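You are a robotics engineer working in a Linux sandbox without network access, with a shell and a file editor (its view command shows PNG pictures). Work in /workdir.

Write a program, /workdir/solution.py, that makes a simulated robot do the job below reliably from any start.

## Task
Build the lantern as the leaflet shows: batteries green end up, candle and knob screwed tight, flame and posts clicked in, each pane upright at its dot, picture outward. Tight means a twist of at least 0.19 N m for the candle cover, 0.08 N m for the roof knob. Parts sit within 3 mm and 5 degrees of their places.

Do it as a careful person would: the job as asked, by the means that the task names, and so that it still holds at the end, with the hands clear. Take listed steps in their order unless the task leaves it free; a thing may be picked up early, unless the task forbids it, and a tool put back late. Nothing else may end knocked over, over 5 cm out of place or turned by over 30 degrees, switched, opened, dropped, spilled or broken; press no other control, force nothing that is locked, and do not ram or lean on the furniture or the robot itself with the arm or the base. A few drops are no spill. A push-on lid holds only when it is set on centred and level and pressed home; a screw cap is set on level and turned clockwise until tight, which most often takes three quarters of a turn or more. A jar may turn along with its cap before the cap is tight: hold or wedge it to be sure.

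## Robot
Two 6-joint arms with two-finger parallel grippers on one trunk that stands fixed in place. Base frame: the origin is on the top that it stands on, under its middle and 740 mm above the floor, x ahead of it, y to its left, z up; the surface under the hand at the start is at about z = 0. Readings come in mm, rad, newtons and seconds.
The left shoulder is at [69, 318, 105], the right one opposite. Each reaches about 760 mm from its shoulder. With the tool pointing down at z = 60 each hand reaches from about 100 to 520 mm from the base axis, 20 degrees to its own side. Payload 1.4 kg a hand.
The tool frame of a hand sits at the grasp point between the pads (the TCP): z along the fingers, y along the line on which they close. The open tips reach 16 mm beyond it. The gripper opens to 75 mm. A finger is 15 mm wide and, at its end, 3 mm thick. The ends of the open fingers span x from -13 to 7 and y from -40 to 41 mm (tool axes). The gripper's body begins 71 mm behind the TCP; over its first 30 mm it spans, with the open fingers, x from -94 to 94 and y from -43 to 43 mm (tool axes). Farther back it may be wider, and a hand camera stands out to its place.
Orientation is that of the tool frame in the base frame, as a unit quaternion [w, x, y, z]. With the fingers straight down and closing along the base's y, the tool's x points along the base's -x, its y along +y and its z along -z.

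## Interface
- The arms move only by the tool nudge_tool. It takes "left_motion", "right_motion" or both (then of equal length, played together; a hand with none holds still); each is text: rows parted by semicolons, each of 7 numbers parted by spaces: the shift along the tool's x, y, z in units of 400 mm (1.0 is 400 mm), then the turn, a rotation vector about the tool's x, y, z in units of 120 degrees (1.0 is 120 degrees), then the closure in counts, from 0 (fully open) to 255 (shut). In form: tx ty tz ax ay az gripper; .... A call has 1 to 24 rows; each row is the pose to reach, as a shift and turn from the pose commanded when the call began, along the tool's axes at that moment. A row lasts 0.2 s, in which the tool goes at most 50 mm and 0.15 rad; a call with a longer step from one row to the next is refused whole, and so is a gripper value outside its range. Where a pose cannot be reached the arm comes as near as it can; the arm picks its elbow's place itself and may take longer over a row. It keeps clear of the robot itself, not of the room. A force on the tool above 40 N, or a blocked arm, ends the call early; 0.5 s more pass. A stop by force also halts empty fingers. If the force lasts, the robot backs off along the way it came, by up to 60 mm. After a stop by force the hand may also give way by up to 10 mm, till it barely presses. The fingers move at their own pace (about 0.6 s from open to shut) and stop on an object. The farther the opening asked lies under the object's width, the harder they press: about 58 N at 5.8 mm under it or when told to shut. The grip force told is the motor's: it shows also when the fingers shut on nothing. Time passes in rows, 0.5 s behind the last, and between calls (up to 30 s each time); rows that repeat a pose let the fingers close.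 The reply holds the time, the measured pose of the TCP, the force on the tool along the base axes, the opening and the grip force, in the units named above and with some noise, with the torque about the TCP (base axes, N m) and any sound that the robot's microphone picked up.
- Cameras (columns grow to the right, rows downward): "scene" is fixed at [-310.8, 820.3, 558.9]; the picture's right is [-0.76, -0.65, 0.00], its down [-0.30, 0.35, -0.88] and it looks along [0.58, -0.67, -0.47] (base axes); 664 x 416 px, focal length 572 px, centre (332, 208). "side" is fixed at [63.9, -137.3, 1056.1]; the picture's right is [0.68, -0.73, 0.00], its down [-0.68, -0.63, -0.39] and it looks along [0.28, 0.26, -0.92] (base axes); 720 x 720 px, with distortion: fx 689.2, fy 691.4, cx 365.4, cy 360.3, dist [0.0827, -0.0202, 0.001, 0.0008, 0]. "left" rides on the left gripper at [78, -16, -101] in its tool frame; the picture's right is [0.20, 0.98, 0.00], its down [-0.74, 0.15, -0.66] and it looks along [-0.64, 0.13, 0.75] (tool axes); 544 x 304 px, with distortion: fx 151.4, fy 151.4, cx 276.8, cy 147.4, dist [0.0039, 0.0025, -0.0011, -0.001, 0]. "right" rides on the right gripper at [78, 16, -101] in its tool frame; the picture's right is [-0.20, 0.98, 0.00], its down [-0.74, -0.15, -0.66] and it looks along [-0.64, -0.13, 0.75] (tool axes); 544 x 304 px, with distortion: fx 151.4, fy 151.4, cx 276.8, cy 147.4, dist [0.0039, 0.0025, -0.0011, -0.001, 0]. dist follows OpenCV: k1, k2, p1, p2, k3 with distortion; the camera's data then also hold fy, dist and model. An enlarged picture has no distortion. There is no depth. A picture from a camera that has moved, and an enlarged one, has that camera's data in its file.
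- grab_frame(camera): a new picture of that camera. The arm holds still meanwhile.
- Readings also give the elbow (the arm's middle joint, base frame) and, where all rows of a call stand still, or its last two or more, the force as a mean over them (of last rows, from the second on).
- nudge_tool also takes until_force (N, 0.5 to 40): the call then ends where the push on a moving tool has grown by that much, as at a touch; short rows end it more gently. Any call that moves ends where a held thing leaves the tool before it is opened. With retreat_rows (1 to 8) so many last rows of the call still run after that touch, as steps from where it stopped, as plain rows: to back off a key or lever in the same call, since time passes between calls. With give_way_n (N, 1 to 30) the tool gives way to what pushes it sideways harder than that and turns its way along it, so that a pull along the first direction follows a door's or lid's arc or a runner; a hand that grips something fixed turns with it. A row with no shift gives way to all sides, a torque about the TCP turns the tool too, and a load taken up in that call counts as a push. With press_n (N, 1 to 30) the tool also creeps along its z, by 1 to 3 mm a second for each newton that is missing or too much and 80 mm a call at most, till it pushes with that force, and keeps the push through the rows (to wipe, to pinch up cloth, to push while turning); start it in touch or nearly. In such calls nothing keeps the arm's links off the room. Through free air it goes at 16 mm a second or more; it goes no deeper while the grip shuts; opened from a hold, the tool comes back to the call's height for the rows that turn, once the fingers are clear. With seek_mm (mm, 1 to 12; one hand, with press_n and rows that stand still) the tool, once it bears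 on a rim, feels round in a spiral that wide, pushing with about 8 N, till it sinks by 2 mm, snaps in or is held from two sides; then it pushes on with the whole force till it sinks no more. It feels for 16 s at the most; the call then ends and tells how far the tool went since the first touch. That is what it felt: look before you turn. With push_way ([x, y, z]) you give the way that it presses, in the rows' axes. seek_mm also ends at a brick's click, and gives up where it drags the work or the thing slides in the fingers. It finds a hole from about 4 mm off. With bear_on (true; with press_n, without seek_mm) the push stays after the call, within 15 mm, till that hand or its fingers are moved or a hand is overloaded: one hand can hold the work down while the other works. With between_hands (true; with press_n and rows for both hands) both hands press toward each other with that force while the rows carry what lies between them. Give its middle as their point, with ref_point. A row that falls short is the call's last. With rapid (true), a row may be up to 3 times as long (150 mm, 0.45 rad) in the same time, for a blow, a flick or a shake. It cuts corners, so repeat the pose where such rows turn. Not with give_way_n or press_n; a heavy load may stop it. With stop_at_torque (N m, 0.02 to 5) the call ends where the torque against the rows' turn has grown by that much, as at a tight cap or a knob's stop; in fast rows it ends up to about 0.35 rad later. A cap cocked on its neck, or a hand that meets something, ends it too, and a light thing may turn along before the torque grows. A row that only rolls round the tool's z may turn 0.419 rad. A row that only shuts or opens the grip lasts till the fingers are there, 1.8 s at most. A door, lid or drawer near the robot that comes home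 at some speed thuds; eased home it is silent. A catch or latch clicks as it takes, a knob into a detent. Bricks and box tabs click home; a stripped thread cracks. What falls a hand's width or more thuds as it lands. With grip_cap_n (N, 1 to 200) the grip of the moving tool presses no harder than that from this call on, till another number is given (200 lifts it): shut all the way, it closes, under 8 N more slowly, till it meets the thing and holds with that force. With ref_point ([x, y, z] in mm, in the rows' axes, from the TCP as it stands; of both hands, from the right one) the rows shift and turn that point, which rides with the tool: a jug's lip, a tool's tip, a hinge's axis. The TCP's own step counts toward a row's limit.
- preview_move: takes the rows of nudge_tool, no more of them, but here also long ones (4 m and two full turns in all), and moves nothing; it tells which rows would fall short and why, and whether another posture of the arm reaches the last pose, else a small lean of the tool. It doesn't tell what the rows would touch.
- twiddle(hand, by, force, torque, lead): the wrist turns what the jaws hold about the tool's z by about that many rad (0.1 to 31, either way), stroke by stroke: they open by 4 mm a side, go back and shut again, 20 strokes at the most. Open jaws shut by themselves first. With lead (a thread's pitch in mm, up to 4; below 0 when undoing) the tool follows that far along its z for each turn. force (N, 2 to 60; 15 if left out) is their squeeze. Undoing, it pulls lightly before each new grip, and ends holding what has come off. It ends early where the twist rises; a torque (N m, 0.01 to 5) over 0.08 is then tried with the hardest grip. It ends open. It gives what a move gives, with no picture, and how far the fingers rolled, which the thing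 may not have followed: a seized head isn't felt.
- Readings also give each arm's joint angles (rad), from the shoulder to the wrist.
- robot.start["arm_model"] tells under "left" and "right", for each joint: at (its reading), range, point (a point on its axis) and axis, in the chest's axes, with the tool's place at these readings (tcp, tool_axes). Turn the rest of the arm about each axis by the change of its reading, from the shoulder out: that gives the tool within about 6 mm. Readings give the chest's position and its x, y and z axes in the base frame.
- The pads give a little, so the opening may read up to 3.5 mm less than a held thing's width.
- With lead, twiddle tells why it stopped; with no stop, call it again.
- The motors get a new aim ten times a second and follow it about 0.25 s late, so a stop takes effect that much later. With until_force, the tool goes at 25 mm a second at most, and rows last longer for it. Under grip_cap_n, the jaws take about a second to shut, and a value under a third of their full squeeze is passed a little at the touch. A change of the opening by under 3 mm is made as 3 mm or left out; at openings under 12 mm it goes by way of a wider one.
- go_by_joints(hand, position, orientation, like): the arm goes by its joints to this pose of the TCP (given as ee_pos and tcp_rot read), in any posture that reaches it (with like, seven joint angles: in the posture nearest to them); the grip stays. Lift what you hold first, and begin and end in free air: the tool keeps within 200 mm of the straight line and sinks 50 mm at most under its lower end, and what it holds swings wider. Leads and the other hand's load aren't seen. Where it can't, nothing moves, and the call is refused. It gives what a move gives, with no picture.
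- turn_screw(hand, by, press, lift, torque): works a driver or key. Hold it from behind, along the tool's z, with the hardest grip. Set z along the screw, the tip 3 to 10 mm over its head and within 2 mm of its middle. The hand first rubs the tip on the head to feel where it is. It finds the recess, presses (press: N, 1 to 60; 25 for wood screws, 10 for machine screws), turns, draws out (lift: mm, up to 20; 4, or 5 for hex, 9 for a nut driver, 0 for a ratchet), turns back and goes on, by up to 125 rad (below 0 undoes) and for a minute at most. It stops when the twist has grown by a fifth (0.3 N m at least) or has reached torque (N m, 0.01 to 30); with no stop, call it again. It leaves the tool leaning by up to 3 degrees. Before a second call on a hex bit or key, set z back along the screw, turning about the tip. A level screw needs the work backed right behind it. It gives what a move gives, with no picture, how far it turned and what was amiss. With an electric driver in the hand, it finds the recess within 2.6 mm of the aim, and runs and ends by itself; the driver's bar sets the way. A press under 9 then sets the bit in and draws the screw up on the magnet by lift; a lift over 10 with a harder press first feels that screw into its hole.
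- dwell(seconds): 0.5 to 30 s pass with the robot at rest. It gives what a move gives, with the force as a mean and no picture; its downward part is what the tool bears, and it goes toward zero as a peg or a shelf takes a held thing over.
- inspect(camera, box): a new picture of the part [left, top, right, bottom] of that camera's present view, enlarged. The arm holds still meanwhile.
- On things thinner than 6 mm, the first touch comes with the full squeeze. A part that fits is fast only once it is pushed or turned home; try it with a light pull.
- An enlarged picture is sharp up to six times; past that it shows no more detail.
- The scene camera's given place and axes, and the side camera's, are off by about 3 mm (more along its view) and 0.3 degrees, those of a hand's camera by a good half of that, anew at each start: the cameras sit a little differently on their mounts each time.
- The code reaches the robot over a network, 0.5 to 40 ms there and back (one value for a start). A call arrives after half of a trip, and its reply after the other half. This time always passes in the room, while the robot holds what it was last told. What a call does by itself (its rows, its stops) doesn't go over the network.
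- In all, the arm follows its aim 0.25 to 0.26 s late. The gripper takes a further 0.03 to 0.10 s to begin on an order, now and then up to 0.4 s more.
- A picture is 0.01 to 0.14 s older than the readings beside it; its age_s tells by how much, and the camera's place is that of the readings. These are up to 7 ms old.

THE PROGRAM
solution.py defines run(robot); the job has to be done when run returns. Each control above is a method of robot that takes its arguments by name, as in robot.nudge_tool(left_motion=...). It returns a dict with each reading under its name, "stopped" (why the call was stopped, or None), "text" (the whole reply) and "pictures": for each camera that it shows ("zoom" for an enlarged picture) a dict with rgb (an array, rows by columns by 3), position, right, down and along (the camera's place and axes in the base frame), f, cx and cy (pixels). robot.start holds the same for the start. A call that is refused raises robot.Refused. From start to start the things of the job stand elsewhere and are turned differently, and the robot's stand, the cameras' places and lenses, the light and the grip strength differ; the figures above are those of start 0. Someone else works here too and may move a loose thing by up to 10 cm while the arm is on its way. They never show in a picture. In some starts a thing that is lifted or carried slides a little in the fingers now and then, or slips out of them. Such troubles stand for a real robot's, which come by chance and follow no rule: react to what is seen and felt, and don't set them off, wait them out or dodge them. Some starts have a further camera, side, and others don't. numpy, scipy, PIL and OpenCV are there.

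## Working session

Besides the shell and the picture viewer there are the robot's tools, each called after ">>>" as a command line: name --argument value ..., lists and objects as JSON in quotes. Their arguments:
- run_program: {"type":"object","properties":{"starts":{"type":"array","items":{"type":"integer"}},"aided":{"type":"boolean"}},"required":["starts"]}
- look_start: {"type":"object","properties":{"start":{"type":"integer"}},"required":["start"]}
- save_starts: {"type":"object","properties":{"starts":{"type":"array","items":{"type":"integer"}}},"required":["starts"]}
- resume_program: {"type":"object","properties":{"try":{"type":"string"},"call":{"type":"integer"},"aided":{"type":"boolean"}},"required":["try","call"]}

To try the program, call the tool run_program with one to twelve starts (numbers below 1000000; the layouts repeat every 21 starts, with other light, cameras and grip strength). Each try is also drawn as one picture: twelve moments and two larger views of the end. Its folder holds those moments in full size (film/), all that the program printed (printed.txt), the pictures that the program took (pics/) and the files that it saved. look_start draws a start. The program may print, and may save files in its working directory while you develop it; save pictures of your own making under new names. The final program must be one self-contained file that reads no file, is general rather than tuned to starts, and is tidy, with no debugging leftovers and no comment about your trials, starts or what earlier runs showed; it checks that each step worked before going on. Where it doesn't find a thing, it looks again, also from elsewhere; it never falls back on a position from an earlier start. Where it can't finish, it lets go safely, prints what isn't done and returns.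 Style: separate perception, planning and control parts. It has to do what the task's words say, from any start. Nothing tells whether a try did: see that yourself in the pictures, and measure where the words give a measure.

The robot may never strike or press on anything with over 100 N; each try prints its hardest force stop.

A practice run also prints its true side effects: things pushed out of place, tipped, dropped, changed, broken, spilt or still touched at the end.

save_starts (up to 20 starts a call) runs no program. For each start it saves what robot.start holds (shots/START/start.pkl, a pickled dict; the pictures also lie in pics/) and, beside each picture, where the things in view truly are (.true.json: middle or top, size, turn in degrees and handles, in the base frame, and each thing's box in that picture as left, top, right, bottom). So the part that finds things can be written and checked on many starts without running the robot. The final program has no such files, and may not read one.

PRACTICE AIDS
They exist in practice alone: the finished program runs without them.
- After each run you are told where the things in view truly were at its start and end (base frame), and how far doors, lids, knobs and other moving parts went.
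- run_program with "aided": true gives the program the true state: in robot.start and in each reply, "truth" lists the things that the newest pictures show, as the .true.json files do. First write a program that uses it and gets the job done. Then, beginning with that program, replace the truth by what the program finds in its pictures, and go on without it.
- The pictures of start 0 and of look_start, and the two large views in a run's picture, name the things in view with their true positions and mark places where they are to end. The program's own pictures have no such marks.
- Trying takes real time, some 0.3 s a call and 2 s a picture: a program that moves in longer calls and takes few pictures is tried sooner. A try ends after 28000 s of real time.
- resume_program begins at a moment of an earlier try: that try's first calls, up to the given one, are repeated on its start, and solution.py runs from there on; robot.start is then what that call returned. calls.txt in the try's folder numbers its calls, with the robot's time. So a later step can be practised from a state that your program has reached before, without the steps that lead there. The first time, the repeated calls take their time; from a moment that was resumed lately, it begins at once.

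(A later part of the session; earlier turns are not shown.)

```bash
cd /workdir && cat src/f_belief.py src/g_eyes.py
```

```text
# ============================================================================
# Perception: the belief about arms, cameras and things
# ============================================================================

class Thing:
    """Something with an uncertain pose on its parent: a hand, another thing, or the table (None)."""

    def __init__(self, kind, local, parent=None):
        self.kind, self.local, self.parent = kind, local, parent
        self.slot, self.sightings, self.votes, self.lost = None, [], np.zeros(4), False


def root_of(thing):
    return thing if thing is None or thing.parent is None or thing.parent in HANDS else root_of(thing.parent)


def spreads(sideways=0.0, upward=0.0, tilt=0.0, yaw=0.0):
    return vec(sideways, sideways, upward, tilt, tilt, yaw)


class Belief:
    """One Kalman filter over the poses of all things and cameras, and the errors of the joints.

    A joint's error is the sum of: an offset, a bend under weight, play taken up by weight, play
    taken up by the last motion, and two leftovers that fade as the joint moves far or a little.
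    """

    JOINT_SPREADS = np.array([[0.045] * 6, [0, 0.002, 0.002, 0.01, 0.01, 0], [0, 0.004, 0.004, 0.004, 0.003, 0.002],
                              [0.001] + [0.0007] * 5, [0.0035] * 6, [0.0013] + [0.0008] * 5])
    PLAY = vec(0.0023, 0.0005, 0.0005, 0.0005, 0.0006, 0.0005)
    FADES = {4: 0.4, 5: 0.005}

    def __init__(self, start):
        self.x, self.P = np.zeros(0), np.zeros((0, 0))
        self.things, self.cameras, self.feet, self.fingers, self.joint_slots = [], {}, {}, {}, {}
        self.q, self.opening, self.lash, self.features, self.spare = {}, {}, {}, {}, []
        self.fixtures = FIXTURES + UNSEEN
        for hand in HANDS:
            self.feet[hand] = self._enter(Thing(None, arm_foot(hand)), vec(7, 7, 5, 0.015, 0.015, 0.002))
            self.joint_slots[hand] = self._grow(self.JOINT_SPREADS.ravel())
            self.x[self.joint_slots[hand]][18:24] = -self.PLAY
            self.fingers[hand] = {side: self._enter(Thing(FINGER_KINDS[side], shift(), hand), spreads(0.15, 0.15, 0.002, 0.002))
                                  for side in (-1, 1)}
            self.q[hand], self.lash[hand] = joints_of(hand, start), np.zeros(6)
        self.read(start)
        for name, picture in start["pictures"].items():
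            told = View(name, picture).told
            if name in HANDS:
                camera = Thing(None, inverse(tool_pose(arm_foot(name), self.q[name])) @ told, name)
                self.cameras[name] = self._enter(camera, vec(2, 2, 2.5, 0.005, 0.005, 0.005))
            else:
                self.cameras[name] = self._enter(Thing(None, told), vec(3, 3, 5, 0.005, 0.005, 0.005))

    def _grow(self, spread):
        slot = slice(len(self.x), len(self.x) + len(spread))
        self.x = np.concatenate([self.x, np.zeros(len(spread))])
        self.P = np.pad(self.P, (0, len(spread)))
        self.P[slot, slot] = np.diag(np.square(spread))
        return slot

    def _enter(self, thing, spread):
        thing.slot = self._grow(spread)
        return thing

    def add(self, kind, T, spread, parent=None, axes=None):
        thing = Thing(kind, T)
        thing.slot = self.spare.pop() if self.spare else self._grow(np.zeros(6))
        self.things.append(thing)
        self.put(thing, T, spread, parent, axes)
        return thing

    def family(self, thing):
        """A thing, and all that rides on it."""
        return [thing] + [member for t in self.things if t.parent is thing for member in self.family(t)]

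    def drop(self, thing):
        for member in self.family(thing):
            self.things.remove(member)
            self.spare.append(member.slot)

    def snapshot(self):
        return self.x.copy(), self.P.copy(), [(t, t.parent, t.local) for t in self.things]

    def restore(self, snapshot):
        self.x, self.P, things = snapshot
        for thing, parent, local in things:
            thing.parent, thing.local = parent, local

    def read(self, reading, approach=None):
        """Takes in the arms' readings; approach holds, by hand, the posture that the arm last came from."""
        for hand in HANDS:
            for q in ([approach[hand]] if approach and hand in approach else []) + [joints_of(hand, reading)]:
                self._turn_joints(hand, q)
            self.features[hand] = self._features(hand, self.q[hand])
            self.opening[hand] = float(reading[hand + "_width"])
            for side, finger in self.fingers[hand].items():
                finger.local = shift(0, side * self.opening[hand] / 2, 0)

    def _turn_joints(self, hand, q):
        travel = q - self.q[hand]
        self.q[hand], self.lash[hand] = q, self._lash(hand, q)
        for row, fade in self.FADES.items():
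            at = self.joint_slots[hand].start + 6 * row + np.arange(6)
            kept = np.exp(-(np.abs(travel) + min(np.abs(travel).max(), 0.004)) / fade)
            self.x[at] *= kept
            self.P[at] *= kept[:, None]
            self.P[:, at] *= kept
            self.P[at, at] += (1 - kept ** 2) * self.JOINT_SPREADS[row] ** 2

    def _lash(self, hand, q):
        """To which side each joint's play is taken up after a move to this read posture, from -1 to 1."""
        play = np.maximum(-self.x[self.joint_slots[hand]][18:24], 0.001)
        return np.clip(self.lash[hand] + (q - self.q[hand]) / play, -1, 1)

    def _features(self, hand, q, kept=(1.0, 1.0)):
        torque = joint_screws(arm_foot(hand), q)[1]
        terms = np.ones(6), torque, np.tanh(torque / 0.05), self._lash(hand, q), np.ones(6) * kept[0], np.ones(6) * kept[1]
        return np.hstack([np.diag(term) for term in terms])

    def joint_error(self, hand, q=None):
        """True less read angles: now, or as expected in another read posture."""
        features = self.features[hand]
        if q is not None:
            features = self._features(hand, q, [np.exp(-np.abs(q - self.q[hand]) / fade) for fade in self.FADES.values()])
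        return features @ self.x[self.joint_slots[hand]]

    def posture(self, hand):
        return self.q[hand] + self.joint_error(hand)

    def reading_for(self, hand, posture):
        """The reading at which the arm will truly have this posture."""
        q = posture - self.joint_error(hand)
        for _ in range(4):
            q = posture - self.joint_error(hand, q)
        return q

    def frame(self, node, x=None):
        """The pose of a thing or of a hand's tool in the base frame, for this state."""
        x = self.x if x is None else x
        if node is None:
            return np.eye(4)
        if node in HANDS:
            return tool_pose(self.frame(self.feet[node], x), self.q[node] + self.features[node] @ x[self.joint_slots[node]])
        return self.frame(node.parent, x) @ node.local @ nudge_of(x[node.slot])

    def foot(self, hand):
        return self.frame(self.feet[hand])

    def held(self, hand):
        return next((thing for thing in self.things if thing.parent == hand), None)

    def _slope(self, node):
        """How the node's frame moves with the state, as twists in the base frame."""
        if node is None:
            return np.zeros((6, len(self.x)))
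        if node in HANDS:
            J = self._slope(self.feet[node])
            J[:, self.joint_slots[node]] = joint_screws(self.foot(node), self.posture(node))[0] @ self.features[node]
        else:
            J = self._slope(node.parent)
            J[:, node.slot] = adjoint(self.frame(node))
        return J

    def slope(self, node, other, at):
        """How the node moves against the other with the state, as twists in the frame at."""
        return adjoint(inverse(at)) @ (self._slope(node) - self._slope(other))

    def doubt(self, node, other, point):
        """The spread of a point of the node against the other, along the base axes and about them."""
        G = self.slope(node, other, shift(*point))
        return np.sqrt(np.maximum(np.diag(G @ self.P @ G.T), 0))

    def put(self, thing, T, spread, parent=None, axes=None):
        """Forgets where a thing was; it is now at T, with this spread along the given axes."""
        thing.parent, thing.local = parent, inverse(self.frame(parent)) @ T
        self.x[thing.slot], self.P[thing.slot], self.P[:, thing.slot] = 0, 0, 0
        self.loosen(thing, spread, axes)

    def loosen(self, thing, spread, axes=None):
        """Allows for a thing having moved by this much, along the base axes or along and about given ones."""
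        T = self.frame(thing)
        A = adjoint(inverse(T) @ (pose(None, T[:3, 3]) if axes is None else axes)) * spread
        self.P[thing.slot, thing.slot] += A @ A.T

    def jolt(self, thing, much=1.0):
        """Allows for a thing having slid in the fingers, or with all that it is part of over the table."""
        root = root_of(thing)
        if root.parent in HANDS:
            self.loosen(root, much * vec(4, 0.5, 4, 0.04, 0.16, 0.03), self.frame(root.parent) @ shift(0, 0, 6))
        else:
            self.loosen(root, much * spreads(6, 0, 0, 0.1))

    def hand_over(self, thing, parent):
        """Lets a thing ride on another parent from where it is."""
        T = self.frame(thing)
        F = np.eye(len(self.x))
        F[thing.slot] = self.slope(thing, parent, T)
        self.P = F @ self.P @ F.T
        thing.parent, thing.local, self.x[thing.slot] = parent, inverse(self.frame(parent)) @ T, 0

    def turn(self, thing, angle):
        """Counts a thing's own axes as turned about its z."""
        A = adjoint(turn_z(-angle))
        thing.local = thing.local @ turn_z(angle)
        self.P[thing.slot] = A @ self.P[thing.slot]
        self.P[:, thing.slot] = self.P[:, thing.slot] @ A.T

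    def pin(self, thing, other, axes, spread):
        """Takes in that a thing's pose against the other is right within this spread (infinite where unknown)."""
        known = np.isfinite(spread)
        G = self.slope(thing, other, axes)[known]
        K = np.linalg.solve(G @ self.P @ G.T + np.diag(spread[known] ** 2), G @ self.P).T
        self.correct(0, K @ G @ self.P)

    def correct(self, change, gain):
        self.x = self.x + change
        self.P = self.P - (gain + gain.T) / 2
        for thing in self.things:
            thing.local, self.x[thing.slot] = thing.local @ nudge_of(self.x[thing.slot]), 0

    def balls(self, hand):
        """The balls that fill an arm as it stands."""
        centres, radii = arm_balls(self.foot(hand), self.posture(hand)[None], hand_balls(hand, self.opening[hand]))
        return centres[0], radii


# ============================================================================
# Perception: looking at things
# ============================================================================

class Eyes:
    """Takes pictures and corrects the belief by them."""

    ENOUGH, GOOD = 0.42, 0.7
    BLUR = vec(0.08, 0.08, 0.08, 0.0015, 0.0015, 0.0015)

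    def __init__(self, robot, belief):
        self.robot, self.belief = robot, belief
        self.lenses = {name: View(name, picture) for name, picture in robot.start["pictures"].items()}

    def eye(self, camera):
        return self.belief.frame(self.belief.cameras[camera])

    def whole(self, camera):
        return View(camera, self.robot.grab_frame(camera=camera)["pictures"][camera], self.lenses[camera].grey)

    def part(self, camera, box):
        reply = self.robot.inspect(camera=camera, box=[int(round(v)) for v in box])
        return View(camera, reply["pictures"]["zoom"], self.lenses[camera].grey)

    def panorama(self, camera):
        """All that a camera sees, pieced together from enlarged pictures."""
        lens, count = self.lenses[camera], 3 if camera in HANDS else 2
        size = vec(lens.width, lens.height)
        span = size / (count - 0.1)
        corners = itertools.product(*np.linspace(0, size - span, count).T)
        tiles = [self.robot.inspect(camera=camera, box=[int(v) for v in (*low, *(low + span))])["pictures"]["zoom"] for low in corners]
        focal = tiles[0]["f"]
        gain = focal / lens.focal[0]
        centre, canvas = (lens.centre + 0.5) * gain, np.zeros((*(size[::-1] * gain).astype(int), 3), np.uint8)
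        for tile in tiles:
            k = focal / tile["f"]
            warp = np.column_stack([k * np.eye(2), centre - 0.5 - k * vec(tile["cx"] - 0.5, tile["cy"] - 0.5)])
            cv2.warpAffine(np.asarray(tile["rgb"], np.uint8), warp, canvas.shape[1::-1], canvas, borderMode=cv2.BORDER_TRANSPARENT)
        return View(camera, dict(tiles[0], rgb=canvas, f=focal, fy=focal, cx=centre[0], cy=centre[1]), lens.grey).trimmed(0.022)

    def close_up(self, camera, points, margin):
        """An enlarged picture of these points and so many mm around them; None if they are out of view."""
        lens, local = self.lenses[camera], apply(inverse(self.eye(camera)), points)
        pixels = lens.project(local)
        seen = lens.inside(pixels, 4)
        if not seen.any():
            return None
        size = vec(lens.width, lens.height)
        border = margin * lens.focal[0] / local[seen, 2].min()
        low, high = pixels[seen].min(0) - border, pixels[seen].max(0) + border
        half = size / 2 * np.clip(((high - low) / size).max(), 1 / 6, 1)
        middle = np.clip((low + high) / 2, half, size - half)
        return self.part(camera, np.concatenate([middle - half, middle + half]))

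    def screens(self, camera, x=None):
        """What may hide something from a camera: bodies in its frame, and the arms' balls."""
        belief = self.belief
        back = inverse(belief.frame(belief.cameras[camera], x))
        things = belief.things + [finger for hand in HANDS for finger in belief.fingers[hand].values()]
        bodies = {thing: (back @ belief.frame(thing, x), thing.kind.shape.solids, thing.kind.skin) for thing in things}
        bodies.update({hand: (back @ belief.frame(hand, x), PALM, 2.0) for hand in HANDS})
        centres, radii = (np.concatenate(a) for a in zip(*([b[-COARSE_BALLS:] for b in belief.balls(hand)] for hand in HANDS)))
        centres = apply(back, centres)
        outside = np.linalg.norm(centres, axis=1) > radii + 3
        return bodies, (centres[outside], radii[outside])

    def sees(self, camera, points, but=()):
        """Which of these points a camera has in view."""
        local = apply(inverse(self.eye(camera)), points)
        bodies, balls = self.screens(camera)
        covered = hidden(local, [body for thing, body in bodies.items() if thing not in but], balls)
        return self.lenses[camera].inside(self.lenses[camera].project(local), 4) & ~covered

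    def study(self, view, things, jolts=True):
        """Corrects the belief by a picture. Tells for each thing in view the share of its edges that were found."""
        shares, things, tried = {}, list(things), set()
        if view is None:
            return shares
        fit, K = self.fit(view, things)
        while True:
            seen = {t: share for t, share, count in zip(things, fit.support, fit.counts) if count >= 8}
            shares.update(seen)
            if not seen:
                return shares
            worst = min(seen, key=seen.get)
            if jolts and seen[worst] < self.GOOD and root_of(worst) not in tried:
                tried.add(root_of(worst))
                fit, K = self.second_opinion(view, things, worst, fit, K)
            elif seen[worst] >= self.ENOUGH:
                self.accept(fit, K)
                return shares
            elif len(seen) > 1:
                things = [t for t in seen if t is not worst]
                fit, K = self.fit(view, things)
            else:
                return shares

    def accept(self, fit, K, only=None):
        """Takes a fit into the belief; or only what it tells of some things."""
        change, gain = K @ fit.x, K @ (np.eye(len(fit.x)) - fit.cov) @ K.T
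        if only:
            others = np.ones(len(change), bool)
            for thing in only:
                others[thing.slot] = False
            change[others], gain[np.ix_(others, others)] = 0, 0
        self.belief.correct(change, gain)

    def second_opinion(self, view, things, suspect, fit, K):
        """Fits again as if one thing had been jolted, and keeps that if it explains much more."""
        before, k = self.belief.P.copy(), things.index(suspect)
        self.belief.jolt(suspect)
        other, other_K = self.fit(view, things)
        gain = np.dot(other.support, other.counts) - np.dot(fit.support, fit.counts)
        if other.support[k] > max(fit.support[k] + 0.14, 0.58) and gain > 7:
            trace("jolted", suspect.kind.name, fit.support[k], other.support[k])
            return other, other_K
        self.belief.P = before
        return fit, K

    def fit(self, view, things):
        """Fits things to a picture. Gives the fit, and how the state follows from its unknowns."""
        belief, camera = self.belief, self.belief.cameras[view.camera]
        middles = [shift(*t.kind.middle) for t in things]
        weight = np.tile(vec(1, 1, 1, 50, 50, 50), len(things))
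        G = np.vstack([belief.slope(t, camera, belief.frame(t) @ M) for t, M in zip(things, middles)]) * weight[:, None]
        blur = (np.tile(self.BLUR, len(things)) * weight) ** 2
        values, vectors = np.linalg.eigh(G @ belief.P @ G.T + np.diag(blur))
        standard = vectors / np.sqrt(values)
        K, B = belief.P @ G.T @ standard, (blur / weight)[:, None] * standard

        def places(u):
            x = belief.x + K @ u
            back = inverse(belief.frame(camera, x))
            return [back @ belief.frame(t, x) @ M @ nudge_of(b) @ inverse(M) for t, M, b in zip(things, middles, (B @ u).reshape(-1, 6))]

        def screens(u):
            bodies, balls = self.screens(view.camera, x=belief.x + K @ u)
            return [([body for other, body in bodies.items() if other is not t], balls) for t in things]

        return Fit([(view, t.kind.shape) for t in things], places, screens, len(values)), K

    def look(self, cameras, things, points, margin=14):
        """Studies a close-up of these points from each camera that has them in view; tells the best shares."""
        best = {}
        for camera in cameras:
            if camera in self.lenses and self.sees(camera, points, but=things).any():
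                for thing, share in self.study(self.close_up(camera, points, margin), things).items():
                    best[thing] = max(best.get(thing, 0), share)
        return best
```

```bash
cd /workdir && cat src/i_plan.py
```

```text
# ============================================================================
# Planning: room to move, routes, grips and viewpoints
# ============================================================================

REST = vec(0.0, -0.75, 1.75, 1.1, 0.0, 0.0)

# Read postures of the left arm from which its camera overlooks the table; the right arm's are their mirror images.
SURVEY = np.array([(-0.4, -0.6, 1.8, 1.3, 0.3, -1.2), (-0.9, 0.1, 1.2, 1.2, 0.2, -1.7), (0.1, -0.1, 1.4, 1.3, -0.1, -1.5),
                   (0.7, 0.2, 0.7, 1.3, -0.1, -1.7), (1.4, -0.5, 2.0, 1.2, 0.8, -1.7)])


class Room:
    """The obstacles for one arm, as now believed, with the hand at some opening and perhaps carrying something."""

    FAR = 45.0

    def __init__(self, belief, hand, opening=None, load=None, ignore=(), other=None, extra=()):
        """load is (kind, pose in the tool's frame); other holds postures of the other arm (default: as it stands)."""
        self.foot = belief.foot(hand)
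        self.error = belief.joint_error(hand)
        held = belief.held(hand)
        if load is None and held is not None and held not in ignore:
            load = held.kind, held.local
        self.tool_balls = self.filled(hand, belief.opening[hand] if opening is None else opening, load)
        bodies = [(np.eye(4), solid) for solid in belief.fixtures] + list(extra)
        for thing in belief.things:
            if thing not in ignore and thing.parent not in HANDS:
                bodies += [(belief.frame(thing), solid) for solid in thing.kind.shape.solids]
        self.bodies = []
        for T, solid in bodies:
            corners = apply(T, solid.corners)
            self.bodies.append((solid.planes @ inverse(T), corners.min(0), corners.max(0)))
        mate = OTHER[hand]
        other = belief.posture(mate)[None] if other is None else np.reshape(other, (-1, 6))
        carried = belief.held(mate)
        balls = self.filled(mate, belief.opening[mate], carried and (carried.kind, carried.local))
        centres, radii = arm_balls(belief.foot(mate), other, balls)
        self.mate = centres.reshape(-1, 3), np.tile(radii, len(other))
        if len(other):
            self.mate = self.coarse(*self.mate)

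    @staticmethod
    def filled(hand, opening, load):
        balls = hand_balls(hand, opening)
        if load:
            points = apply(load[1], load[0].points)
            balls = np.vstack([np.column_stack([points, np.ones(len(points))]), balls])
        return balls

    @staticmethod
    def coarse(centres, radii):
        """Fewer, larger balls in place of the small ones."""
        small = radii < 14
        cells = np.unique(np.round(centres[small] / 24), axis=0) * 24
        return np.vstack([cells, centres[~small]]), np.concatenate([np.full(len(cells), 20.0), radii[~small]])

    def slack(self, Q):
        """How far postures stay inside the joints' ranges."""
        read = Q - self.error
        return np.nan_to_num(np.minimum(read - JOINT_LOW, JOINT_HIGH - read).min(-1), nan=-9.0)

    def clearance(self, Q, floor=1.0):
        """For a stack of postures: the least distance to anything, up to FAR; that to the table counts times floor."""
        centres, radii = arm_balls(self.foot, np.reshape(Q, (-1, 6)), self.tool_balls)
        fixed = len(LINK_BALLS[0]) + 1
        own = len(LINK_BALLS[0]) + len(LINK_BALLS[1])
        tool = len(self.tool_balls)
        gaps = np.linalg.norm(centres[:, :tool, None] - centres[:, None, -own:], axis=-1) - radii[:tool, None] - radii[-own:]
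        least = gaps.min((1, 2)) + 4
        points, radii = centres[:, :-fixed].reshape(-1, 3), np.tile(radii[:-fixed], len(centres))
        gaps = np.minimum(self.gaps(points, radii), (points[:, 2] - radii) * floor).reshape(len(centres), -1)
        gaps[:, fixed - own:] *= 3
        return np.minimum(least, gaps.min(1))

    def gaps(self, points, radii):
        """For each ball: the distance to the nearest body or to the other arm, up to FAR."""
        gaps, reach = np.full(len(points), self.FAR), radii + self.FAR
        top, bottom = points + reach[:, None], points - reach[:, None]
        extent = bottom.min(0), top.max(0)
        for planes, low, high in self.bodies:
            if (extent[0] < high).all() and (extent[1] > low).all():
                near = np.flatnonzero((bottom[:, 2] < high[2]) & (bottom[:, 0] < high[0]) & (top[:, 0] > low[0]))
                near = near[(bottom[near, 1] < high[1]) & (top[near, 1] > low[1])]
                if len(near):
                    gaps[near] = np.minimum(gaps[near], (points[near] @ planes[:, :3].T + planes[:, 3]).max(1) - radii[near])
        others, sizes = self.mate
        near = ((others + sizes[:, None] > extent[0]) & (others - sizes[:, None] < extent[1])).all(1)
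        if near.any():
            gaps = np.minimum(gaps, (cdist(points, others[near]) - sizes[near]).min(1) - radii - 10)
        return gaps


TRAVEL = vec(380, 380, 330, 230, 170, 110)


def travel(a, b):
    """About how far the hand goes between postures."""
    return np.linalg.norm((a - b) * TRAVEL, axis=-1)


def route(room, start, goal, margin=26.0):
    """Postures from start to goal whose straight joins keep clear; None if there are none."""
    ends = np.array([start, goal])
    floor = 0.36
    tight = room.clearance(ends, floor)

    def clear(Q):
        need = np.minimum(margin, (np.minimum(0.7 * tight, tight) - 1 + 0.16 * travel(Q[:, None], ends)).min(1))
        return room.clearance(Q, floor) >= need

    def joined(a, b):
        Q = np.linspace(a, b, int(travel(a, b) / 14) + 3)[1:-1]
        return clear(Q[len(Q) // 8::4]).all() and clear(Q).all()

    if joined(start, goal):
        return ends
    rng = np.random.default_rng(0)
    lifts = [vec(0, -up, -bend, 0.6 * bend, 0, 0) for up in (0.12, 0.25, 0.45, 0.7) for bend in (-0.5 * up, 0, 0.7 * up)]
    nodes = [q + lift for q in (start, goal, (start + goal) / 2) for lift in lifts]
    nodes += [np.concatenate([q[:1], REST[1:4], q[4:]]) for q in ends]
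    for spread in (0.0, 0.15, 0.35, 0.7):
        drawn = [nodes[k] + spread * rng.standard_normal(6) for k in rng.integers(len(nodes), size=50 if spread else 0)]
        drawn += [q + 0.4 * spread * rng.standard_normal(6) for q in ends for _ in range(12 if spread else 0)]
        Q = np.clip(nodes + drawn, JOINT_LOW + room.error + 0.03, JOINT_HIGH + room.error - 0.03)
        Q = np.vstack([ends, Q[clear(Q)]])
        cost, known = travel(Q[:, None], Q) + 40, set()
        for _ in range(260):
            distance, before = dijkstra(cost, indices=0, return_predecessors=True)
            if not np.isfinite(distance[1]):
                break
            path = [1]
            while path[0]:
                path.insert(0, before[path[0]])
            steps = [step for step in zip(path, path[1:]) if step not in known]
            if not steps:
                return Q[path]
            if joined(*Q[list(steps[0])]):
                known.add(steps[0])
            else:
                cost[steps[0]] = cost[steps[0][::-1]] = 0
    return None


def grip_pose(point, bite, tilt):
    """The tool's pose in a part's frame; a positive tilt takes the camera's side down."""
    return shift(*point) @ turn_y(-tilt) @ DOWNWARD @ shift(*-pad_point(bite))


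def grips_of(kind):
    """All grips of a kind, as poses of the tool in its frame, leaving out those that its symmetry gives."""
    sides = (0, math.pi) if kind.folds == 1 else (0,)
    return [turn_z(side) @ grip_pose(point, bite, tilt * DEG) for side in sides for point, bite in kind.holds for tilt in kind.tilts]


def likenesses(kind):
    """The turns about its z that leave a kind alike."""
    count = kind.folds or 24
    return turns(2, np.arange(count) * 2 * math.pi / count)


def levelled(kind, T):
    """The same pose, but with a lying round thing rolled so that its y is level."""
    return along(T[:3, 2], T[:3, 3], UP) if kind.folds == 0 and tilt_of(T) > 0.7 else T


def rate(room, tools, lift, least=1.5):
    """The cost of working at each tool pose and of coming straight down on it from so high."""
    shape, tools = np.shape(tools)[:-2], np.reshape(tools, (-1, 4, 4))
    rise = np.zeros_like(tools)
    rise[:, 2, 3] = np.broadcast_to(lift, shape).ravel()
    stack = np.array([postures(room.foot, tools + share * rise) for share in (0, 0.5, 1)])
    slack = room.slack(stack).min(0)
    cost = np.full(len(tools), np.inf)
    able = np.flatnonzero((slack > 0.05) & (stack[:, :, 2].min(0) > 0.5))
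    if len(able):
        Q = stack[0, able]
        gap = room.clearance(Q)
        free = gap > least
        if free.any():
            gap[free] = np.minimum(gap[free], room.clearance(stack[2, able[free]]))
        comfort = 3 * np.maximum(1 - slack[able] / 0.25, 0) ** 2 + 0.25 * Q[:, 4] ** 2 + 0.08 * Q[:, 5] ** 2
        comfort += 1.5 * np.maximum(1.1 - Q[:, 2], 0) ** 2 + 3 * np.maximum(1 - (gap - least) / 9, 0) ** 2
        cost[able] = np.where(gap > least, comfort, np.inf)
    return cost.reshape(shape)


VIEW_POSTURES = np.random.default_rng(2).uniform((-1.9, -1.1, 0.6, -1.35, -1.25, -1.8), (1.9, 1.3, 2.7, 1.35, 1.25, 1.8), (70000, 6))


def viewpoint(eyes, hand, points, wish, room, screens=((), ()), ignore=(), margin=30.0):
    """A posture from which a hand's camera sees the points; wish(offsets of the eye) gives the cost of each place.

    screens holds further balls that block the view.
    """
    belief, lens = eyes.belief, eyes.lenses[hand]
    now = belief.posture(hand)
    Q = np.vstack([now, VIEW_POSTURES])
    mount = inverse(belief.frame(hand)) @ eyes.eye(hand)
    cameras = link_frames(room.foot, Q)[-1] @ mount
    middle = np.mean(points, axis=0)
    local = np.einsum("nji,nj->ni", cameras[:, :3, :3], middle - cameras[:, :3, 3])
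    cost = wish(cameras[:, :3, 3] - middle) + travel(Q, now) / 900 + 0.8 * (1 - unit(local)[:, 2]) + 0.25
    cost[0] -= 0.45
    order = np.flatnonzero(lens.inside(lens.project(local), 35))
    order = order[np.argsort(cost[order])[:900]]
    own = [(inverse(mount) @ shift(0, side * FULL_OPENING / 2, 0), FINGER_KINDS[side].shape.solids, 9.0) for side in (-1, 1)]
    order = order[~hidden(local[order], own + [(inverse(mount), PALM, 12.0)])]
    things = [(belief.frame(t), t.kind.shape.solids) for t in belief.things if t.parent not in HANDS and t not in ignore]
    for point in points:
        bodies = [(shift(*-point) @ T, solids, 1.0) for T, solids in things]
        balls = np.reshape(screens[0], (-1, 3)) - point, np.asarray(screens[1], float)
        cost[order] += 3.0 / len(points) * hidden(cameras[order, :3, 3] - point, bodies, balls)
    order = order[np.argsort(cost[order])]
    for at in range(0, len(order), 60):
        batch = order[at:at + 60]
        free = room.clearance(Q[batch]) >= margin
        if free.any():
            return Q[batch[free][0]]
    return None


class Seat:
    """Where a part belongs: its pose on a parent (None is the table), and how it is made fast there.

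    mouths are the heights over that pose at which it enters an opening, the highest first;
    marks are the things that show where the seat is; twist, in N m, and pitch are for a thread.
    """

    def __init__(self, parent, local, mouths=(0.0,), marks=(), clicks=False, twist=0.0, pitch=0.0):
        self.parent, self.local, self.mouths, self.marks = parent, local, mouths, list(marks)
        self.clicks, self.twist, self.pitch = clicks, twist, pitch
        self.occupant, self.fast = None, False

    def place(self, belief):
        return belief.frame(self.parent) @ self.local


def open_for(kind):
    return min(kind.width + 18, FULL_OPENING)


def release_for(kind):
    return min(kind.width + 9, FULL_OPENING)


def hover_for(kind, T, tools):
    """How far above these tool poses the fingertips are clear of a thing at T."""
    return np.maximum(apply(T, kind.points)[:, 2].max() - tools[..., 2, 3] + 30, 36)


def gripping(kind, T):
    """The tool's poses on a thing at T, by its likenesses and its grips."""
    level, ways = levelled(kind, T), likenesses(kind)
    return level @ (ways if level is T else ways[::len(ways) // 2])[:, None] @ np.array(grips_of(kind))


def pick_costs(belief, hand, thing):
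    """For each grip of a thing: the least cost of taking it so, and that grip as the thing now stands."""
    T = belief.frame(thing)
    tools = gripping(thing.kind, T)
    cost = rate(Room(belief, hand, open_for(thing.kind), other=REST), tools, hover_for(thing.kind, T, tools))
    return cost.min(0), inverse(T) @ tools[cost.argmin(0), np.arange(cost.shape[1])]


def place_costs(room, kind, grips, places, height):
    """For places (any leading axes), likenesses and grips: the cost of lowering the thing from that height."""
    turned = np.asarray(places)[..., None, None, :, :] @ likenesses(kind)[:, None]
    tools = turned @ np.array(grips)
    lever = tools[..., :2, 3] - tools[..., :2, :3] @ WRIST_TO_TCP - turned[..., :2, 3]
    return rate(room, tools, height + 12) + 0.6 * (lever ** 2).sum(-1) / 150 ** 2


def seat_costs(belief, hand, thing, seat):
    """For each grip of a thing: the least cost of seating it so."""
    kind = thing.kind
    room = Room(belief, hand, release_for(kind), ignore=[thing], other=REST)
    return place_costs(room, kind, grips_of(kind), seat.place(belief), seat.mouths[0]).min(0)


def plan_transfer(belief, thing, seat):
    """The best way to bring a thing to its seat in one grip: cost, hand and grip."""
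    plans = []
    for hand in HANDS:
        cost, grips = pick_costs(belief, hand, thing)
        if np.isfinite(cost).any():
            cost = cost + seat_costs(belief, hand, thing, seat)
        plans.append((cost.min(), hand, grips[cost.argmin()]))
    return min(plans, key=lambda plan: plan[0])


def plan_regrip(belief, thing):
    """The best way to take hold of a thing where it is: cost, hand and grip."""
    plans = [(cost.min(), hand, grips[cost.argmin()]) for hand in HANDS for cost, grips in [pick_costs(belief, hand, thing)]]
    return min(plans, key=lambda plan: plan[0])


def free_spots(belief, area, radius, ignore, pitch):
    """Places on the table, inside the area's outline, with a free circle of this radius."""
    low, high = area.corners.min(0), area.corners.max(0)
    spots = np.array([(x, y, 0) for x in np.arange(low[0], high[0], pitch) for y in np.arange(low[1], high[1], pitch)])
    spots = spots[area.distance(spots) <= 0]
    room = Room(belief, "left", ignore=ignore, other=REST)
    disc = np.vstack([ring(share * radius, z, count=int(share * radius / 2) + 1) for share in (0, 0.35, 0.7, 1) for z in (7, 22)])
    points = (spots[:, None] + disc).reshape(-1, 3)
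    return spots[room.gaps(points, np.zeros(len(points))).reshape(len(spots), -1).min(1) > 8]


def plan_stopover(belief, thing, seat, area):
    """The best way to set a thing down elsewhere on the table so that a second grip seats it: cost, hand, grip and place."""
    kind, T = thing.kind, belief.frame(thing)
    lying = tilt_of(T) > 0.7
    attitude = turn_y(math.pi / 2) if lying else np.eye(4)
    attitude = shift(0, 0, 0.3 - apply(attitude, kind.points)[:, 2].min()) @ attitude @ shift(0, 0, -kind.middle[2] * lying)
    spots = free_spots(belief, area, max(kind.radius, 25) + 10, [thing], 45)
    yaws = np.arange(0, 360 if lying else 360 // (kind.folds or 360), 30) * DEG
    places = np.array([standing(x, y, 0, yaw) @ attitude for x, y, _ in spots for yaw in yaws])
    if not len(places):
        return np.inf, None, None, None
    tools = np.array([gripping(kind, place) for place in places])
    firsts, onward = [], np.full(len(places), np.inf)
    for hand in HANDS:
        (taking, grips), seating = pick_costs(belief, hand, thing), seat_costs(belief, hand, thing, seat)
        useful = np.isfinite(taking) | np.isfinite(seating)
        there = np.full((len(places), len(useful)), np.inf)
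        if useful.any():
            some = tools[:, ::1 + tools.shape[1] // 10, useful]
            there[:, useful] = rate(Room(belief, hand, open_for(kind), ignore=[thing], other=REST), some, 40).min(1)
        firsts.append((hand, grips, there + taking))
        onward = np.minimum(onward, (there + seating).min(1))
    plans = []
    for hand, grips, cost in firsts:
        k, g = np.unravel_index((cost + onward[:, None]).argmin(), cost.shape)
        plans.append((cost[k, g] + onward[k], hand, grips[g], places[k]))
    return min(plans, key=lambda plan: plan[0])


def slide_path(start, goal):
    """Poses of the lantern on its way over the table: first shifted, then turned."""
    move, turn = goal[:3, 3] - start[:3, 3], wrap(yaw_of(goal) - yaw_of(start))
    shifts = [shift(*share * move) @ start for share in np.linspace(0, 1, int(norm(move) / 9) + 2)]
    return np.array(shifts + [shifts[-1] @ turn_z(a) for a in np.linspace(0, turn, int(abs(turn) / 0.08) + 2)[1:]])


def plan_lantern(belief, base, thing, seat, area):
    """The best pose to slide the lantern to so that a thing can be seated in one grip: cost and pose."""
    kind, B = thing.kind, belief.frame(base)
    parts = [t for t in belief.things if root_of(t) is base]
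    spots = free_spots(belief, area, BASE.radius + 4, parts, 15)
    spots = spots[np.argsort(np.linalg.norm(spots - B[:3, 3], axis=1))]
    spots = spots[np.unique(np.round((spots - B[:3, 3]) / 45), axis=0, return_index=True)[1]]
    goals = [standing(x, y, 0, yaw_of(B) + a * DEG) for x, y, _ in spots for a in range(-165, 181, 15)]
    goals += [shift(x, y) @ B @ turn_z(a * DEG) for x in (-40, 0, 40) for y in (-40, 0, 40) for a in (-30, -15, 0, 15, 30)]
    goals = np.array([G for G in goals if norm(G[:3, 3] - B[:3, 3]) < 170])
    effort = np.array([0.5 + d / 90 + 0.25 * a for d, a in (gap_between(B, G) for G in goals)])
    cost = np.full(len(goals), np.inf)
    for hand in HANDS:
        taking = pick_costs(belief, hand, thing)[0]
        best = [g for g in np.argsort(taking)[:16] if np.isfinite(taking[g])]
        if best:
            room = Room(belief, hand, release_for(kind), ignore=parts + [thing], other=REST)
            there = place_costs(room, kind, np.array(grips_of(kind))[best], goals @ inverse(B) @ seat.place(belief), seat.mouths[0])
            cost = np.minimum(cost, (there.min(1) + taking[best]).min(1))
    room, before, plans = Room(belief, "left", ignore=parts, other=REST), base.local, [(np.inf, None)]
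    rim = np.vstack([apply(turn_z(k * math.pi / 2), [(x, 70, z) for x in range(-70, 70, 7) for z in (7, 22)]) for k in range(4)])
    for k in np.argsort(cost + effort)[:150]:
        if len(plans) > 6 or cost[k] + effort[k] >= min(plan[0] for plan in plans):
            break
        points = np.vstack([apply(T, rim) for T in slide_path(B, goals[k])])
        gaps = room.gaps(points, np.zeros(len(points))).reshape(-1, len(rim)).min(1)
        if gaps.min() >= min(9, gaps[0] - 1):
            base.local = goals[k]
            plans.append((plan_transfer(belief, thing, seat)[0] + effort[k], goals[k]))
            base.local = before
    return min(plans, key=lambda plan: plan[0])


def plan_slide(belief, base, handles, goal):
    """The grip that slides the lantern farthest toward a pose: hand, handle, grip and the lantern's poses on the way."""
    path = slide_path(belief.frame(base), goal)
    motions = path @ inverse(path[0])
    parts = [t for t in belief.things if root_of(t) is base]
    plans = [(np.inf, None, None, None, None)]
    for hand, handle in itertools.product(HANDS, handles):
        T, opening = belief.frame(handle), open_for(handle.kind)
        tools = gripping(handle.kind, T).reshape(-1, 4, 4)
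        lift = hover_for(handle.kind, T, tools)
        first = rate(Room(belief, hand, opening, other=REST), tools, lift) + 2 * (1 + tools[:, 2, 2])
        room = Room(belief, hand, opening, ignore=parts, other=REST)
        for k in np.argsort(first)[:12]:
            if np.isfinite(first[k]):
                costs = rate(room, motions @ tools[k], lift[k])
                count = int(np.argmin(np.append(costs < 4, False)))
                if count > 2:
                    cost = first[k] + costs[count - 1] + (count < len(path)) * (3 + 6 * (1 - count / len(path)))
                    plans.append((cost, hand, handle, inverse(T) @ tools[k], path[:count]))
    return min(plans, key=lambda plan: plan[0])[1:]
```

```bash
cd /workdir && cat src/j_control.py src/l_scout.py src/m_job.py
```

```text
# ============================================================================
# Control: moving the arms
# ============================================================================

class Trouble(Exception):
    """A step did not go as it should."""

    mended = False


class Lost(Trouble):
    """A thing is not where it was believed to be."""

    def __init__(self, thing):
        super().__init__(f"lost sight of the {thing.kind.name}")
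        self.thing = thing


class Dropped(Lost):
    """A thing has slipped out of the fingers."""


def quaternion_of(T):
    x, y, z, w = Rotation.from_matrix(T[:3, :3]).as_quat()
    return [w, x, y, z]


class Arms:
    """Sends motions, given in true poses and postures, and keeps the belief's readings up to date."""

    def __init__(self, robot, belief):
        self.robot, self.belief = robot, belief
        self.reply, self.clicks = robot.start, 0
        self.aim = {hand: belief.q[hand].copy() for hand in HANDS}
        self.sag = {hand: np.zeros(6) for hand in HANDS}
        self.closure = {hand: 0 for hand in HANDS}
        self.adrift = {hand: True for hand in HANDS}

    def _take(self, reply, approach=None):
        self.reply = reply
        self.belief.read(reply, approach)
        self.clicks += any(sound in reply["text"].partition("heard")[2] for sound in ("snap", "click"))
        return reply

    def play(self, hand, aims, closure=None, **options):
        """Plays rows of read postures. Tells why it stopped early, or None."""
        closures = np.broadcast_to(self.closure[hand] if closure is None else closure, len(aims))
        for at in range(0, len(aims), 24):
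            chunk = np.array(aims[at:at + 24])
            back = inverse(tool_pose(arm_foot(hand), self.aim[hand]))
            rows = ["%.6f %.6f %.6f %.6f %.6f %.6f %d" % (*twist_of(back @ T) / np.repeat([400, 120 * DEG], 3), c)
                    for T, c in zip(link_frames(arm_foot(hand), chunk)[-1], closures[at:at + 24])]
            reply = self.robot.nudge_tool(**{hand + "_motion": "; ".join(rows)}, **options)
            trail = np.vstack([self.belief.q[hand], chunk])
            apart = np.abs(trail - chunk[-1]) > 0.012
            last = len(trail) - 1 - np.argmax(apart[::-1], axis=0)
            came = np.where(apart.any(0), trail[last, np.arange(6)], self.belief.q[hand])
            self._take(reply, None if reply["stopped"] else {hand: came})
            self.closure[hand], self.aim[hand] = int(closures[at:at + 24][-1]), chunk[-1]
            stopped = reply["stopped"] or ("out of reach" if "out of reach" in reply["text"] else None)
            if stopped:
                self.aim[hand], self.adrift[hand] = self.belief.q[hand].copy(), True
            self.feel_loads()
            if stopped:
                return stopped
        return None

    def feel_loads(self):
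        """Makes sure that the fingers still stand on what they are believed to hold."""
        for hand in HANDS:
            held = self.belief.held(hand)
            if held and self.closure[hand] == 255 and self.belief.opening[hand] < max(held.kind.width - 7, 0.25):
                raise Dropped(held)

    def anchor(self, hand):
        """Makes the commanded pose known again, in free air, after the robot has changed it by itself."""
        if self.adrift[hand]:
            q = np.clip(self.belief.q[hand], JOINT_LOW + 0.02, JOINT_HIGH - 0.02)
            T = tool_pose(arm_foot(hand), q)
            try:
                self._take(self.robot.go_by_joints(hand=hand, position=T[:3, 3].tolist(), orientation=quaternion_of(T)))
            except self.robot.Refused:
                pass
            self.aim[hand], self.adrift[hand] = q, False

    def paced(self, hand, path, pace=1.0):
        """Rows along straight joins of read postures, easing in and out and slowing at corners."""
        rows = []
        for a, b in zip(path, path[1:]):
            tools = link_frames(arm_foot(hand), np.linspace(a, b, 9))[-1]
            need = max(max(d / 44, turn / 0.135) for d, turn in (gap_between(A, B) for A, B in zip(tools, tools[1:]))) * 8
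            need = max(need, np.abs(b - a).max() / 0.17) / pace
            speeds = np.ones(1) if need < 0.5 else np.concatenate([[0.55], np.ones(max(math.ceil(need - 0.95), 0)), [0.4]])
            rows += [a + share * (b - a) for share in np.cumsum(speeds) / speeds.sum()]
        return rows

    def follow(self, hand, path, closure=None, pace=1.0):
        """Goes from where the arm is through these true postures."""
        aims = [self.aim[hand]] + [self.belief.reading_for(hand, q) + self.sag[hand] for q in path]
        stopped = self.play(hand, self.paced(hand, aims, pace), closure)
        if stopped:
            raise Trouble(f"the {hand} arm was stopped on its way: {stopped}")

    def go(self, hand, goal, opening=None, margin=26.0, room=None):
        """Goes round all obstacles to a true posture."""
        belief = self.belief
        if opening is None and travel(belief.posture(hand), goal) < 1:
            return
        widest = max(belief.opening[hand], opening or 0)
        for share in (1.0, 0.6, 0.3):
            path = route(room or Room(belief, hand, widest), belief.posture(hand), goal, margin * share)
            if path is not None:
                self.anchor(hand)
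                return self.follow(hand, path[1:], None if opening is None else closure_for(opening), 0.5 + share / 2)
        raise Trouble(f"no free way for the {hand} arm")

    def aims_for(self, hand, tools):
        Q = postures(self.belief.foot(hand), np.array(tools))
        if np.isnan(Q).any():
            raise Trouble(f"out of the {hand} arm's reach")
        return np.array([self.belief.reading_for(hand, q) for q in Q]) + self.sag[hand]

    def line(self, hand, goal, step=14.0, closure=None):
        """Moves the tool straight to a true pose, by so many mm a row."""
        self.anchor(hand)
        here = self.belief.frame(hand)
        distance, angle = gap_between(here, goal)
        count = max(1, math.ceil(max(distance / step, angle / 0.1)))
        shares = np.arange(1, count + 1) / count
        aims = self.aims_for(hand, [blend(here, goal, share) for share in shares])
        lead = self.aim[hand] - self.belief.q[hand] - self.sag[hand]
        return self.play(hand, aims + lead * (1 - shares[:, None]), closure)

    def hover(self, hand, goal, step=14.0):
        """Moves straight through free air, and learns how far the arm stays behind its command there."""
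        stopped = self.line(hand, goal, step)
        if stopped:
            raise Trouble(f"the {hand} hand was stopped: {stopped}")
        lag = self.aim[hand] - self.belief.q[hand] - self.sag[hand]
        self.sag[hand] = np.clip(self.sag[hand] + lag - 0.8 * np.clip(lag, -0.007, 0.007), -0.04, 0.04)

    def bend(self, hand, posture, point, newtons, twist=0.0):
        """How far the command has to lead the soft joints to push down at a point, and to twist clockwise about it."""
        screws, force = joint_screws(self.belief.foot(hand), posture)[0], -newtons * UP
        return screws.T @ np.concatenate([force, np.cross(point, force) - 1000 * twist * UP]) / 1000 / JOINT_STIFFNESS

    def press(self, hand, point, newtons, twist=0.0):
        """Pushes down at a point, and twists about it, from where the arm is."""
        self.anchor(hand)
        rest = self.belief.q[hand] + self.sag[hand]
        lead = self.bend(hand, self.belief.posture(hand), point, newtons, twist)
        return self.play(hand, self.paced(hand, [self.aim[hand], rest + lead], 0.25) + [rest + lead])

    def relax(self, hand):
        """Takes the command back to where the arm is."""
        self.anchor(hand)
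        self.play(hand, self.paced(hand, [self.aim[hand], self.belief.q[hand] + self.sag[hand]], 0.6))

    def set_opening(self, hand, opening, **options):
        self.play(hand, [self.aim[hand]], closure_for(opening), **options)

    def wait(self, seconds):
        return self._take(self.robot.dwell(seconds=seconds))


def closure_for(opening):
    return int(round(255 * (1 - np.clip(opening / FULL_OPENING, 0, 1))))


# ============================================================================
# Control: taking the cameras round the table
# ============================================================================

class Scout:
    """Moves the hands' cameras until all things have been found."""

    def __init__(self, belief, eyes, arms):
        self.belief, self.eyes, self.arms = belief, eyes, arms
        self.finder = Finder(belief, eyes)
        self.fixed = [camera for camera in eyes.lenses if camera not in HANDS]
        self.visits = []

    def study_fingers(self, hand):
        points = apply(self.belief.frame(hand), box_corners((-20, 7), (-55, 55), (-30, 16)))
        self.eyes.study(self.eyes.close_up(hand, points, 5), self.belief.fingers[hand].values(), jolts=False)

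    def survey(self):
        """Finds the whole kit."""
        belief, arms, finder = self.belief, self.arms, self.finder
        for hand in HANDS:
            arms.anchor(hand)
            arms.follow(hand, [belief.posture(hand) - vec(0, 0.5, 0, 0, 0, 0), REST], closure=0)
        for hand in HANDS:
            for k, posture in enumerate(SURVEY):
                arms.go(hand, posture * vec(SIDE[hand], 1, 1, 1, SIDE[hand], SIDE[hand]), margin=36)
                finder.scan(self.eyes.panorama(hand))
                if k < 3:
                    self.study_fingers(hand)
            arms.go(hand, REST)
        for camera in self.fixed:
            finder.scan(self.eyes.panorama(camera))
        tried = []
        while finder.missing() and len(tried) < 24:
            doubtful = [t for kind in finder.missing() for t in finder.loose(kind) if not finder.sure(t) and tried.count(t) < 3]
            tried.append(doubtful[0] if doubtful else None)
            self.peek(apply(belief.frame(tried[-1]), tried[-1].kind.middle) if doubtful else self.least_seen())
        if finder.missing():
            raise Trouble("not found: " + ", ".join(kind.name for kind in finder.missing()))
        finder.settle()

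    def least_seen(self, centre=None, reach=160.0):
        """The spot that the cameras have seen least of, near a centre or near any known thing."""
        centres = [self.belief.frame(t)[:3, 3] for t in self.finder.loose() if t.kind is not BAR] if centre is None else [centre]
        beyond = np.maximum(cdist(TABLE_SPOTS, centres or [np.zeros(3)]).min(1) - reach, 0)
        best = np.argmin(self.finder.covered + beyond / 120)
        self.finder.covered += 0.5 * (np.linalg.norm(TABLE_SPOTS - TABLE_SPOTS[best], axis=1) < 70)
        return TABLE_SPOTS[best]

    def peek(self, point, reach=0.0):
        """Scans the table round a point, from a side that has not been tried."""
        belief = self.belief
        earlier = unit(np.reshape([eye for spot, eye in self.visits if norm(spot - point) < 80], (-1, 3)) - point)

        def wish(offsets):
            distance, ways = np.linalg.norm(offsets, axis=1), unit(offsets)
            again = np.maximum((ways @ earlier.T).max(1, initial=0) - 0.8, 0)
            return ((distance - 280) / 90) ** 2 + (np.maximum(0.72 - ways[:, 2], 0) / 0.15) ** 2 + 25 * again

        near = "left" if point[1] > 0 else "right"
        for hand in sorted(HANDS, key=lambda h: (belief.held(h) is not None, h != near)):
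            ignore = [t for t in belief.things if root_of(t).lost or norm(apply(belief.frame(t), t.kind.middle) - point) < 30]
            goal = viewpoint(self.eyes, hand, [point], wish, Room(belief, hand, other=REST), ignore=ignore, margin=40)
            if goal is not None:
                self.arms.go(OTHER[hand], REST)
                self.arms.go(hand, goal, margin=36)
                self.visits.append((point, self.eyes.eye(hand)[:3, 3]))
                return self.finder.scan(self.eyes.panorama(hand), reach)

    def recover(self, thing):
        """Finds again a thing on the table that has been moved or has fallen."""
        belief, finder = self.belief, self.finder
        last = belief.frame(thing)[:3, 3] * (1, 1, 0) + 10 * UP
        thing.lost, finder.covered[:], self.visits = True, 0, []
        for attempt in range(16):
            reach = 135 if attempt < 2 else 260 if attempt < 6 else 900
            if not thing.lost:
                self.peek(apply(belief.frame(thing), thing.kind.middle), reach)
            elif attempt in (2, 6):
                for hand in HANDS:
                    self.arms.go(hand, REST)
                for camera in self.fixed:
                    finder.scan(self.eyes.panorama(camera), reach)
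            else:
                self.peek(self.least_seen(last, reach / 2) if attempt else last, reach)
            if not thing.lost and finder.sure(thing):
                return finder.rest(thing)
        raise Trouble(f"the {thing.kind.name} is not to be found")


# ============================================================================
# The job
# ============================================================================

def leaflet_steps(base):
    """The steps in the leaflet's order: name, kind and seat. A seat is made once the earlier ones are filled."""
    for name, x in (("middle", 0), ("second", -1), ("third", 1)):
        yield f"{name} battery", BATTERY, Seat(base, shift(x * CELL_PITCH, 0, CELL_FLOOR), (14,), [base])
    cover = Seat(base, shift(0, 0, BASE_TOP), (51, 14), [base], twist=0.38, pitch=3.0)
    yield "candle cover", COVER, cover
    yield "flame", FLAME, Seat(cover.occupant, shift(0, 0, 55), (7,), [cover.occupant, base], clicks=True)
    marks = [base]
    for k, (x, y) in enumerate(CORNERS):
        seat = Seat(base, shift(x * POST_PITCH, y * POST_PITCH, BASE_TOP), (12,), [base], clicks=True)
        yield f"post {k + 1}", POST, seat
        marks.append(seat.occupant)
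    for k, colour in enumerate(SIDES):
        yield PANES[colour].name, PANES[colour], Seat(base, turn_z(k * math.pi / 2) @ shift(0, -POST_PITCH, BASE_TOP), (110,), marks)
    frame = Seat(base, shift(0, 0, 134), (7,), marks)
    yield "top frame", FRAME, frame
    roof = Seat(frame.occupant, shift(0, 0, 1.5), (6.5,), [frame.occupant, base])
    yield "roof", ROOF, roof
    yield "roof knob", KNOB, Seat(roof.occupant, shift(0, 0, 60), (9.7,), [roof.occupant], twist=0.14, pitch=0.85)


class Job:
    """Works through the leaflet, one checked step after the other."""

    def __init__(self, robot):
        self.belief = Belief(robot.start)
        self.eyes, self.arms = Eyes(robot, self.belief), Arms(robot, self.belief)
        self.worker, self.scout = Worker(self.belief, self.eyes, self.arms), Scout(self.belief, self.eyes, self.arms)
        self.base, self.area, self.doing = None, None, "finding the parts"

    def build(self):
        self.prepare()
        for self.doing, kind, seat in leaflet_steps(self.base):
            self.complete(kind, seat)
        self.doing = None

    def prepare(self):
        self.scout.survey()
        finder = self.scout.finder
        self.base = finder.loose(BASE)[0]
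        spots = np.array([self.belief.frame(t)[:3, 3] * (1, 1, 0) for t in self.belief.things if t.kind is not BAR])
        self.area = Solid(np.vstack([spots - 9 * UP, spots + 9 * UP]))
        trace("found", [(t.kind.name, self.belief.frame(t)[:3, 3].round().tolist(), round(finder.merit(t), 1)) for t in finder.loose()])

    def in_hand(self):
        return self.belief.held("left") or self.belief.held("right")

    def complete(self, kind, seat):
        """Keeps at one step until its part sits right."""
        troubles = []
        for _ in range(14):
            try:
                if troubles and not troubles[-1].mended:
                    self.mend(troubles[-1], seat)
                if seat.occupant and seat.fast and self.worker.seated(seat):
                    trace("DONE", self.doing, self.worker.offset(seat.occupant, seat))
                    return self.belief.put(seat.occupant, seat.place(self.belief), spreads(0.25, 0.25, 0.004, 0.004), seat.parent)
                self.advance(kind, seat, len(troubles))
            except Trouble as trouble:
                trace("TROUBLE", self.doing, repr(trouble))
                troubles.append(trouble)
                if len(troubles) > 7:
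                    raise
        raise Trouble(f"the {kind.name} does not come to sit right")

    def advance(self, kind, seat, troubles):
        """Makes the next move toward filling a seat."""
        belief, worker = self.belief, self.worker
        if self.in_hand():
            return worker.insert(self.in_hand(), seat)
        if seat.occupant:
            thing, seat.fast = seat.occupant, False
            cost, hand, grip = plan_regrip(belief, thing)
            trace("again", kind.name, cost, worker.offset(thing, seat))
            if not np.isfinite(cost):
                raise Trouble(f"no grip on the {kind.name}")
            if worker.entered(seat):
                return worker.refit(thing, seat, hand, grip)
            seat.occupant = None
            return worker.pick(thing, hand, grip)
        things = [t for t in belief.things if t.kind is kind and root_of(t) is not self.base]
        (cost, hand, grip), thing = min(((plan_transfer(belief, t, seat), t) for t in things), key=lambda plan: plan[0][0])
        trace("plan", kind.name, round(cost, 2), hand, round(180 - tilt_of(grip) / DEG), grip[:3, 3])
        if cost > 2.5:
            handles = [t for t in belief.family(self.base) if t.kind is POST] or [t for t in belief.family(self.base) if t.kind is COVER]
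            slide = plan_lantern(belief, self.base, thing, seat, self.area) if handles else (np.inf,)
            stop = plan_stopover(belief, thing, seat, self.area) if kind is not POST and kind not in PANES.values() else (np.inf,)
            trace("detour", round(slide[0], 2), round(stop[0], 2))
            if slide[0] < min(cost, stop[0] + 1):
                return worker.slide(self.base, handles, slide[1])
            if stop[0] + 1 < cost:
                worker.pick(thing, *stop[1:3])
                return worker.set_down(thing, stop[3])
        if not np.isfinite(cost):
            raise Trouble(f"no way to bring the {kind.name} to its seat")
        worker.pick(thing, hand, grip)

    def mend(self, trouble, seat):
        """Gets the hands clear after a trouble, and finds again what was lost in it."""
        belief, worker, thing = self.belief, self.worker, getattr(trouble, "thing", None)
        if isinstance(trouble, Dropped) and thing.parent in HANDS:
            belief.put(thing, flattened(belief.frame(thing)), spreads(30, 0.2, 0.01, 1))
        for hand in HANDS:
            worker.withdraw(hand)
        if thing and root_of(thing).parent in HANDS:
            worker.find_in_hand(thing)
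        elif thing and root_of(thing) is self.base and thing is not self.base:
            self.scout.recover(self.base)
        elif thing:
            self.scout.recover(root_of(thing))
        trouble.mended = True

    def leave(self):
        """Puts down whatever is held and takes both hands clear."""
        for hand in HANDS:
            for move in (self.worker.withdraw, self.worker.unload, lambda h: self.arms.go(h, REST)):
                try:
                    move(hand)
                except Trouble:
                    pass


def run(robot):
    job = Job(robot)
    try:
        job.build()
    except (Trouble, robot.Refused) as trouble:
        print(f"Not done: {job.doing} and the steps after it ({trouble}).")
    else:
        print("The lantern is built.")
    job.leave()
```

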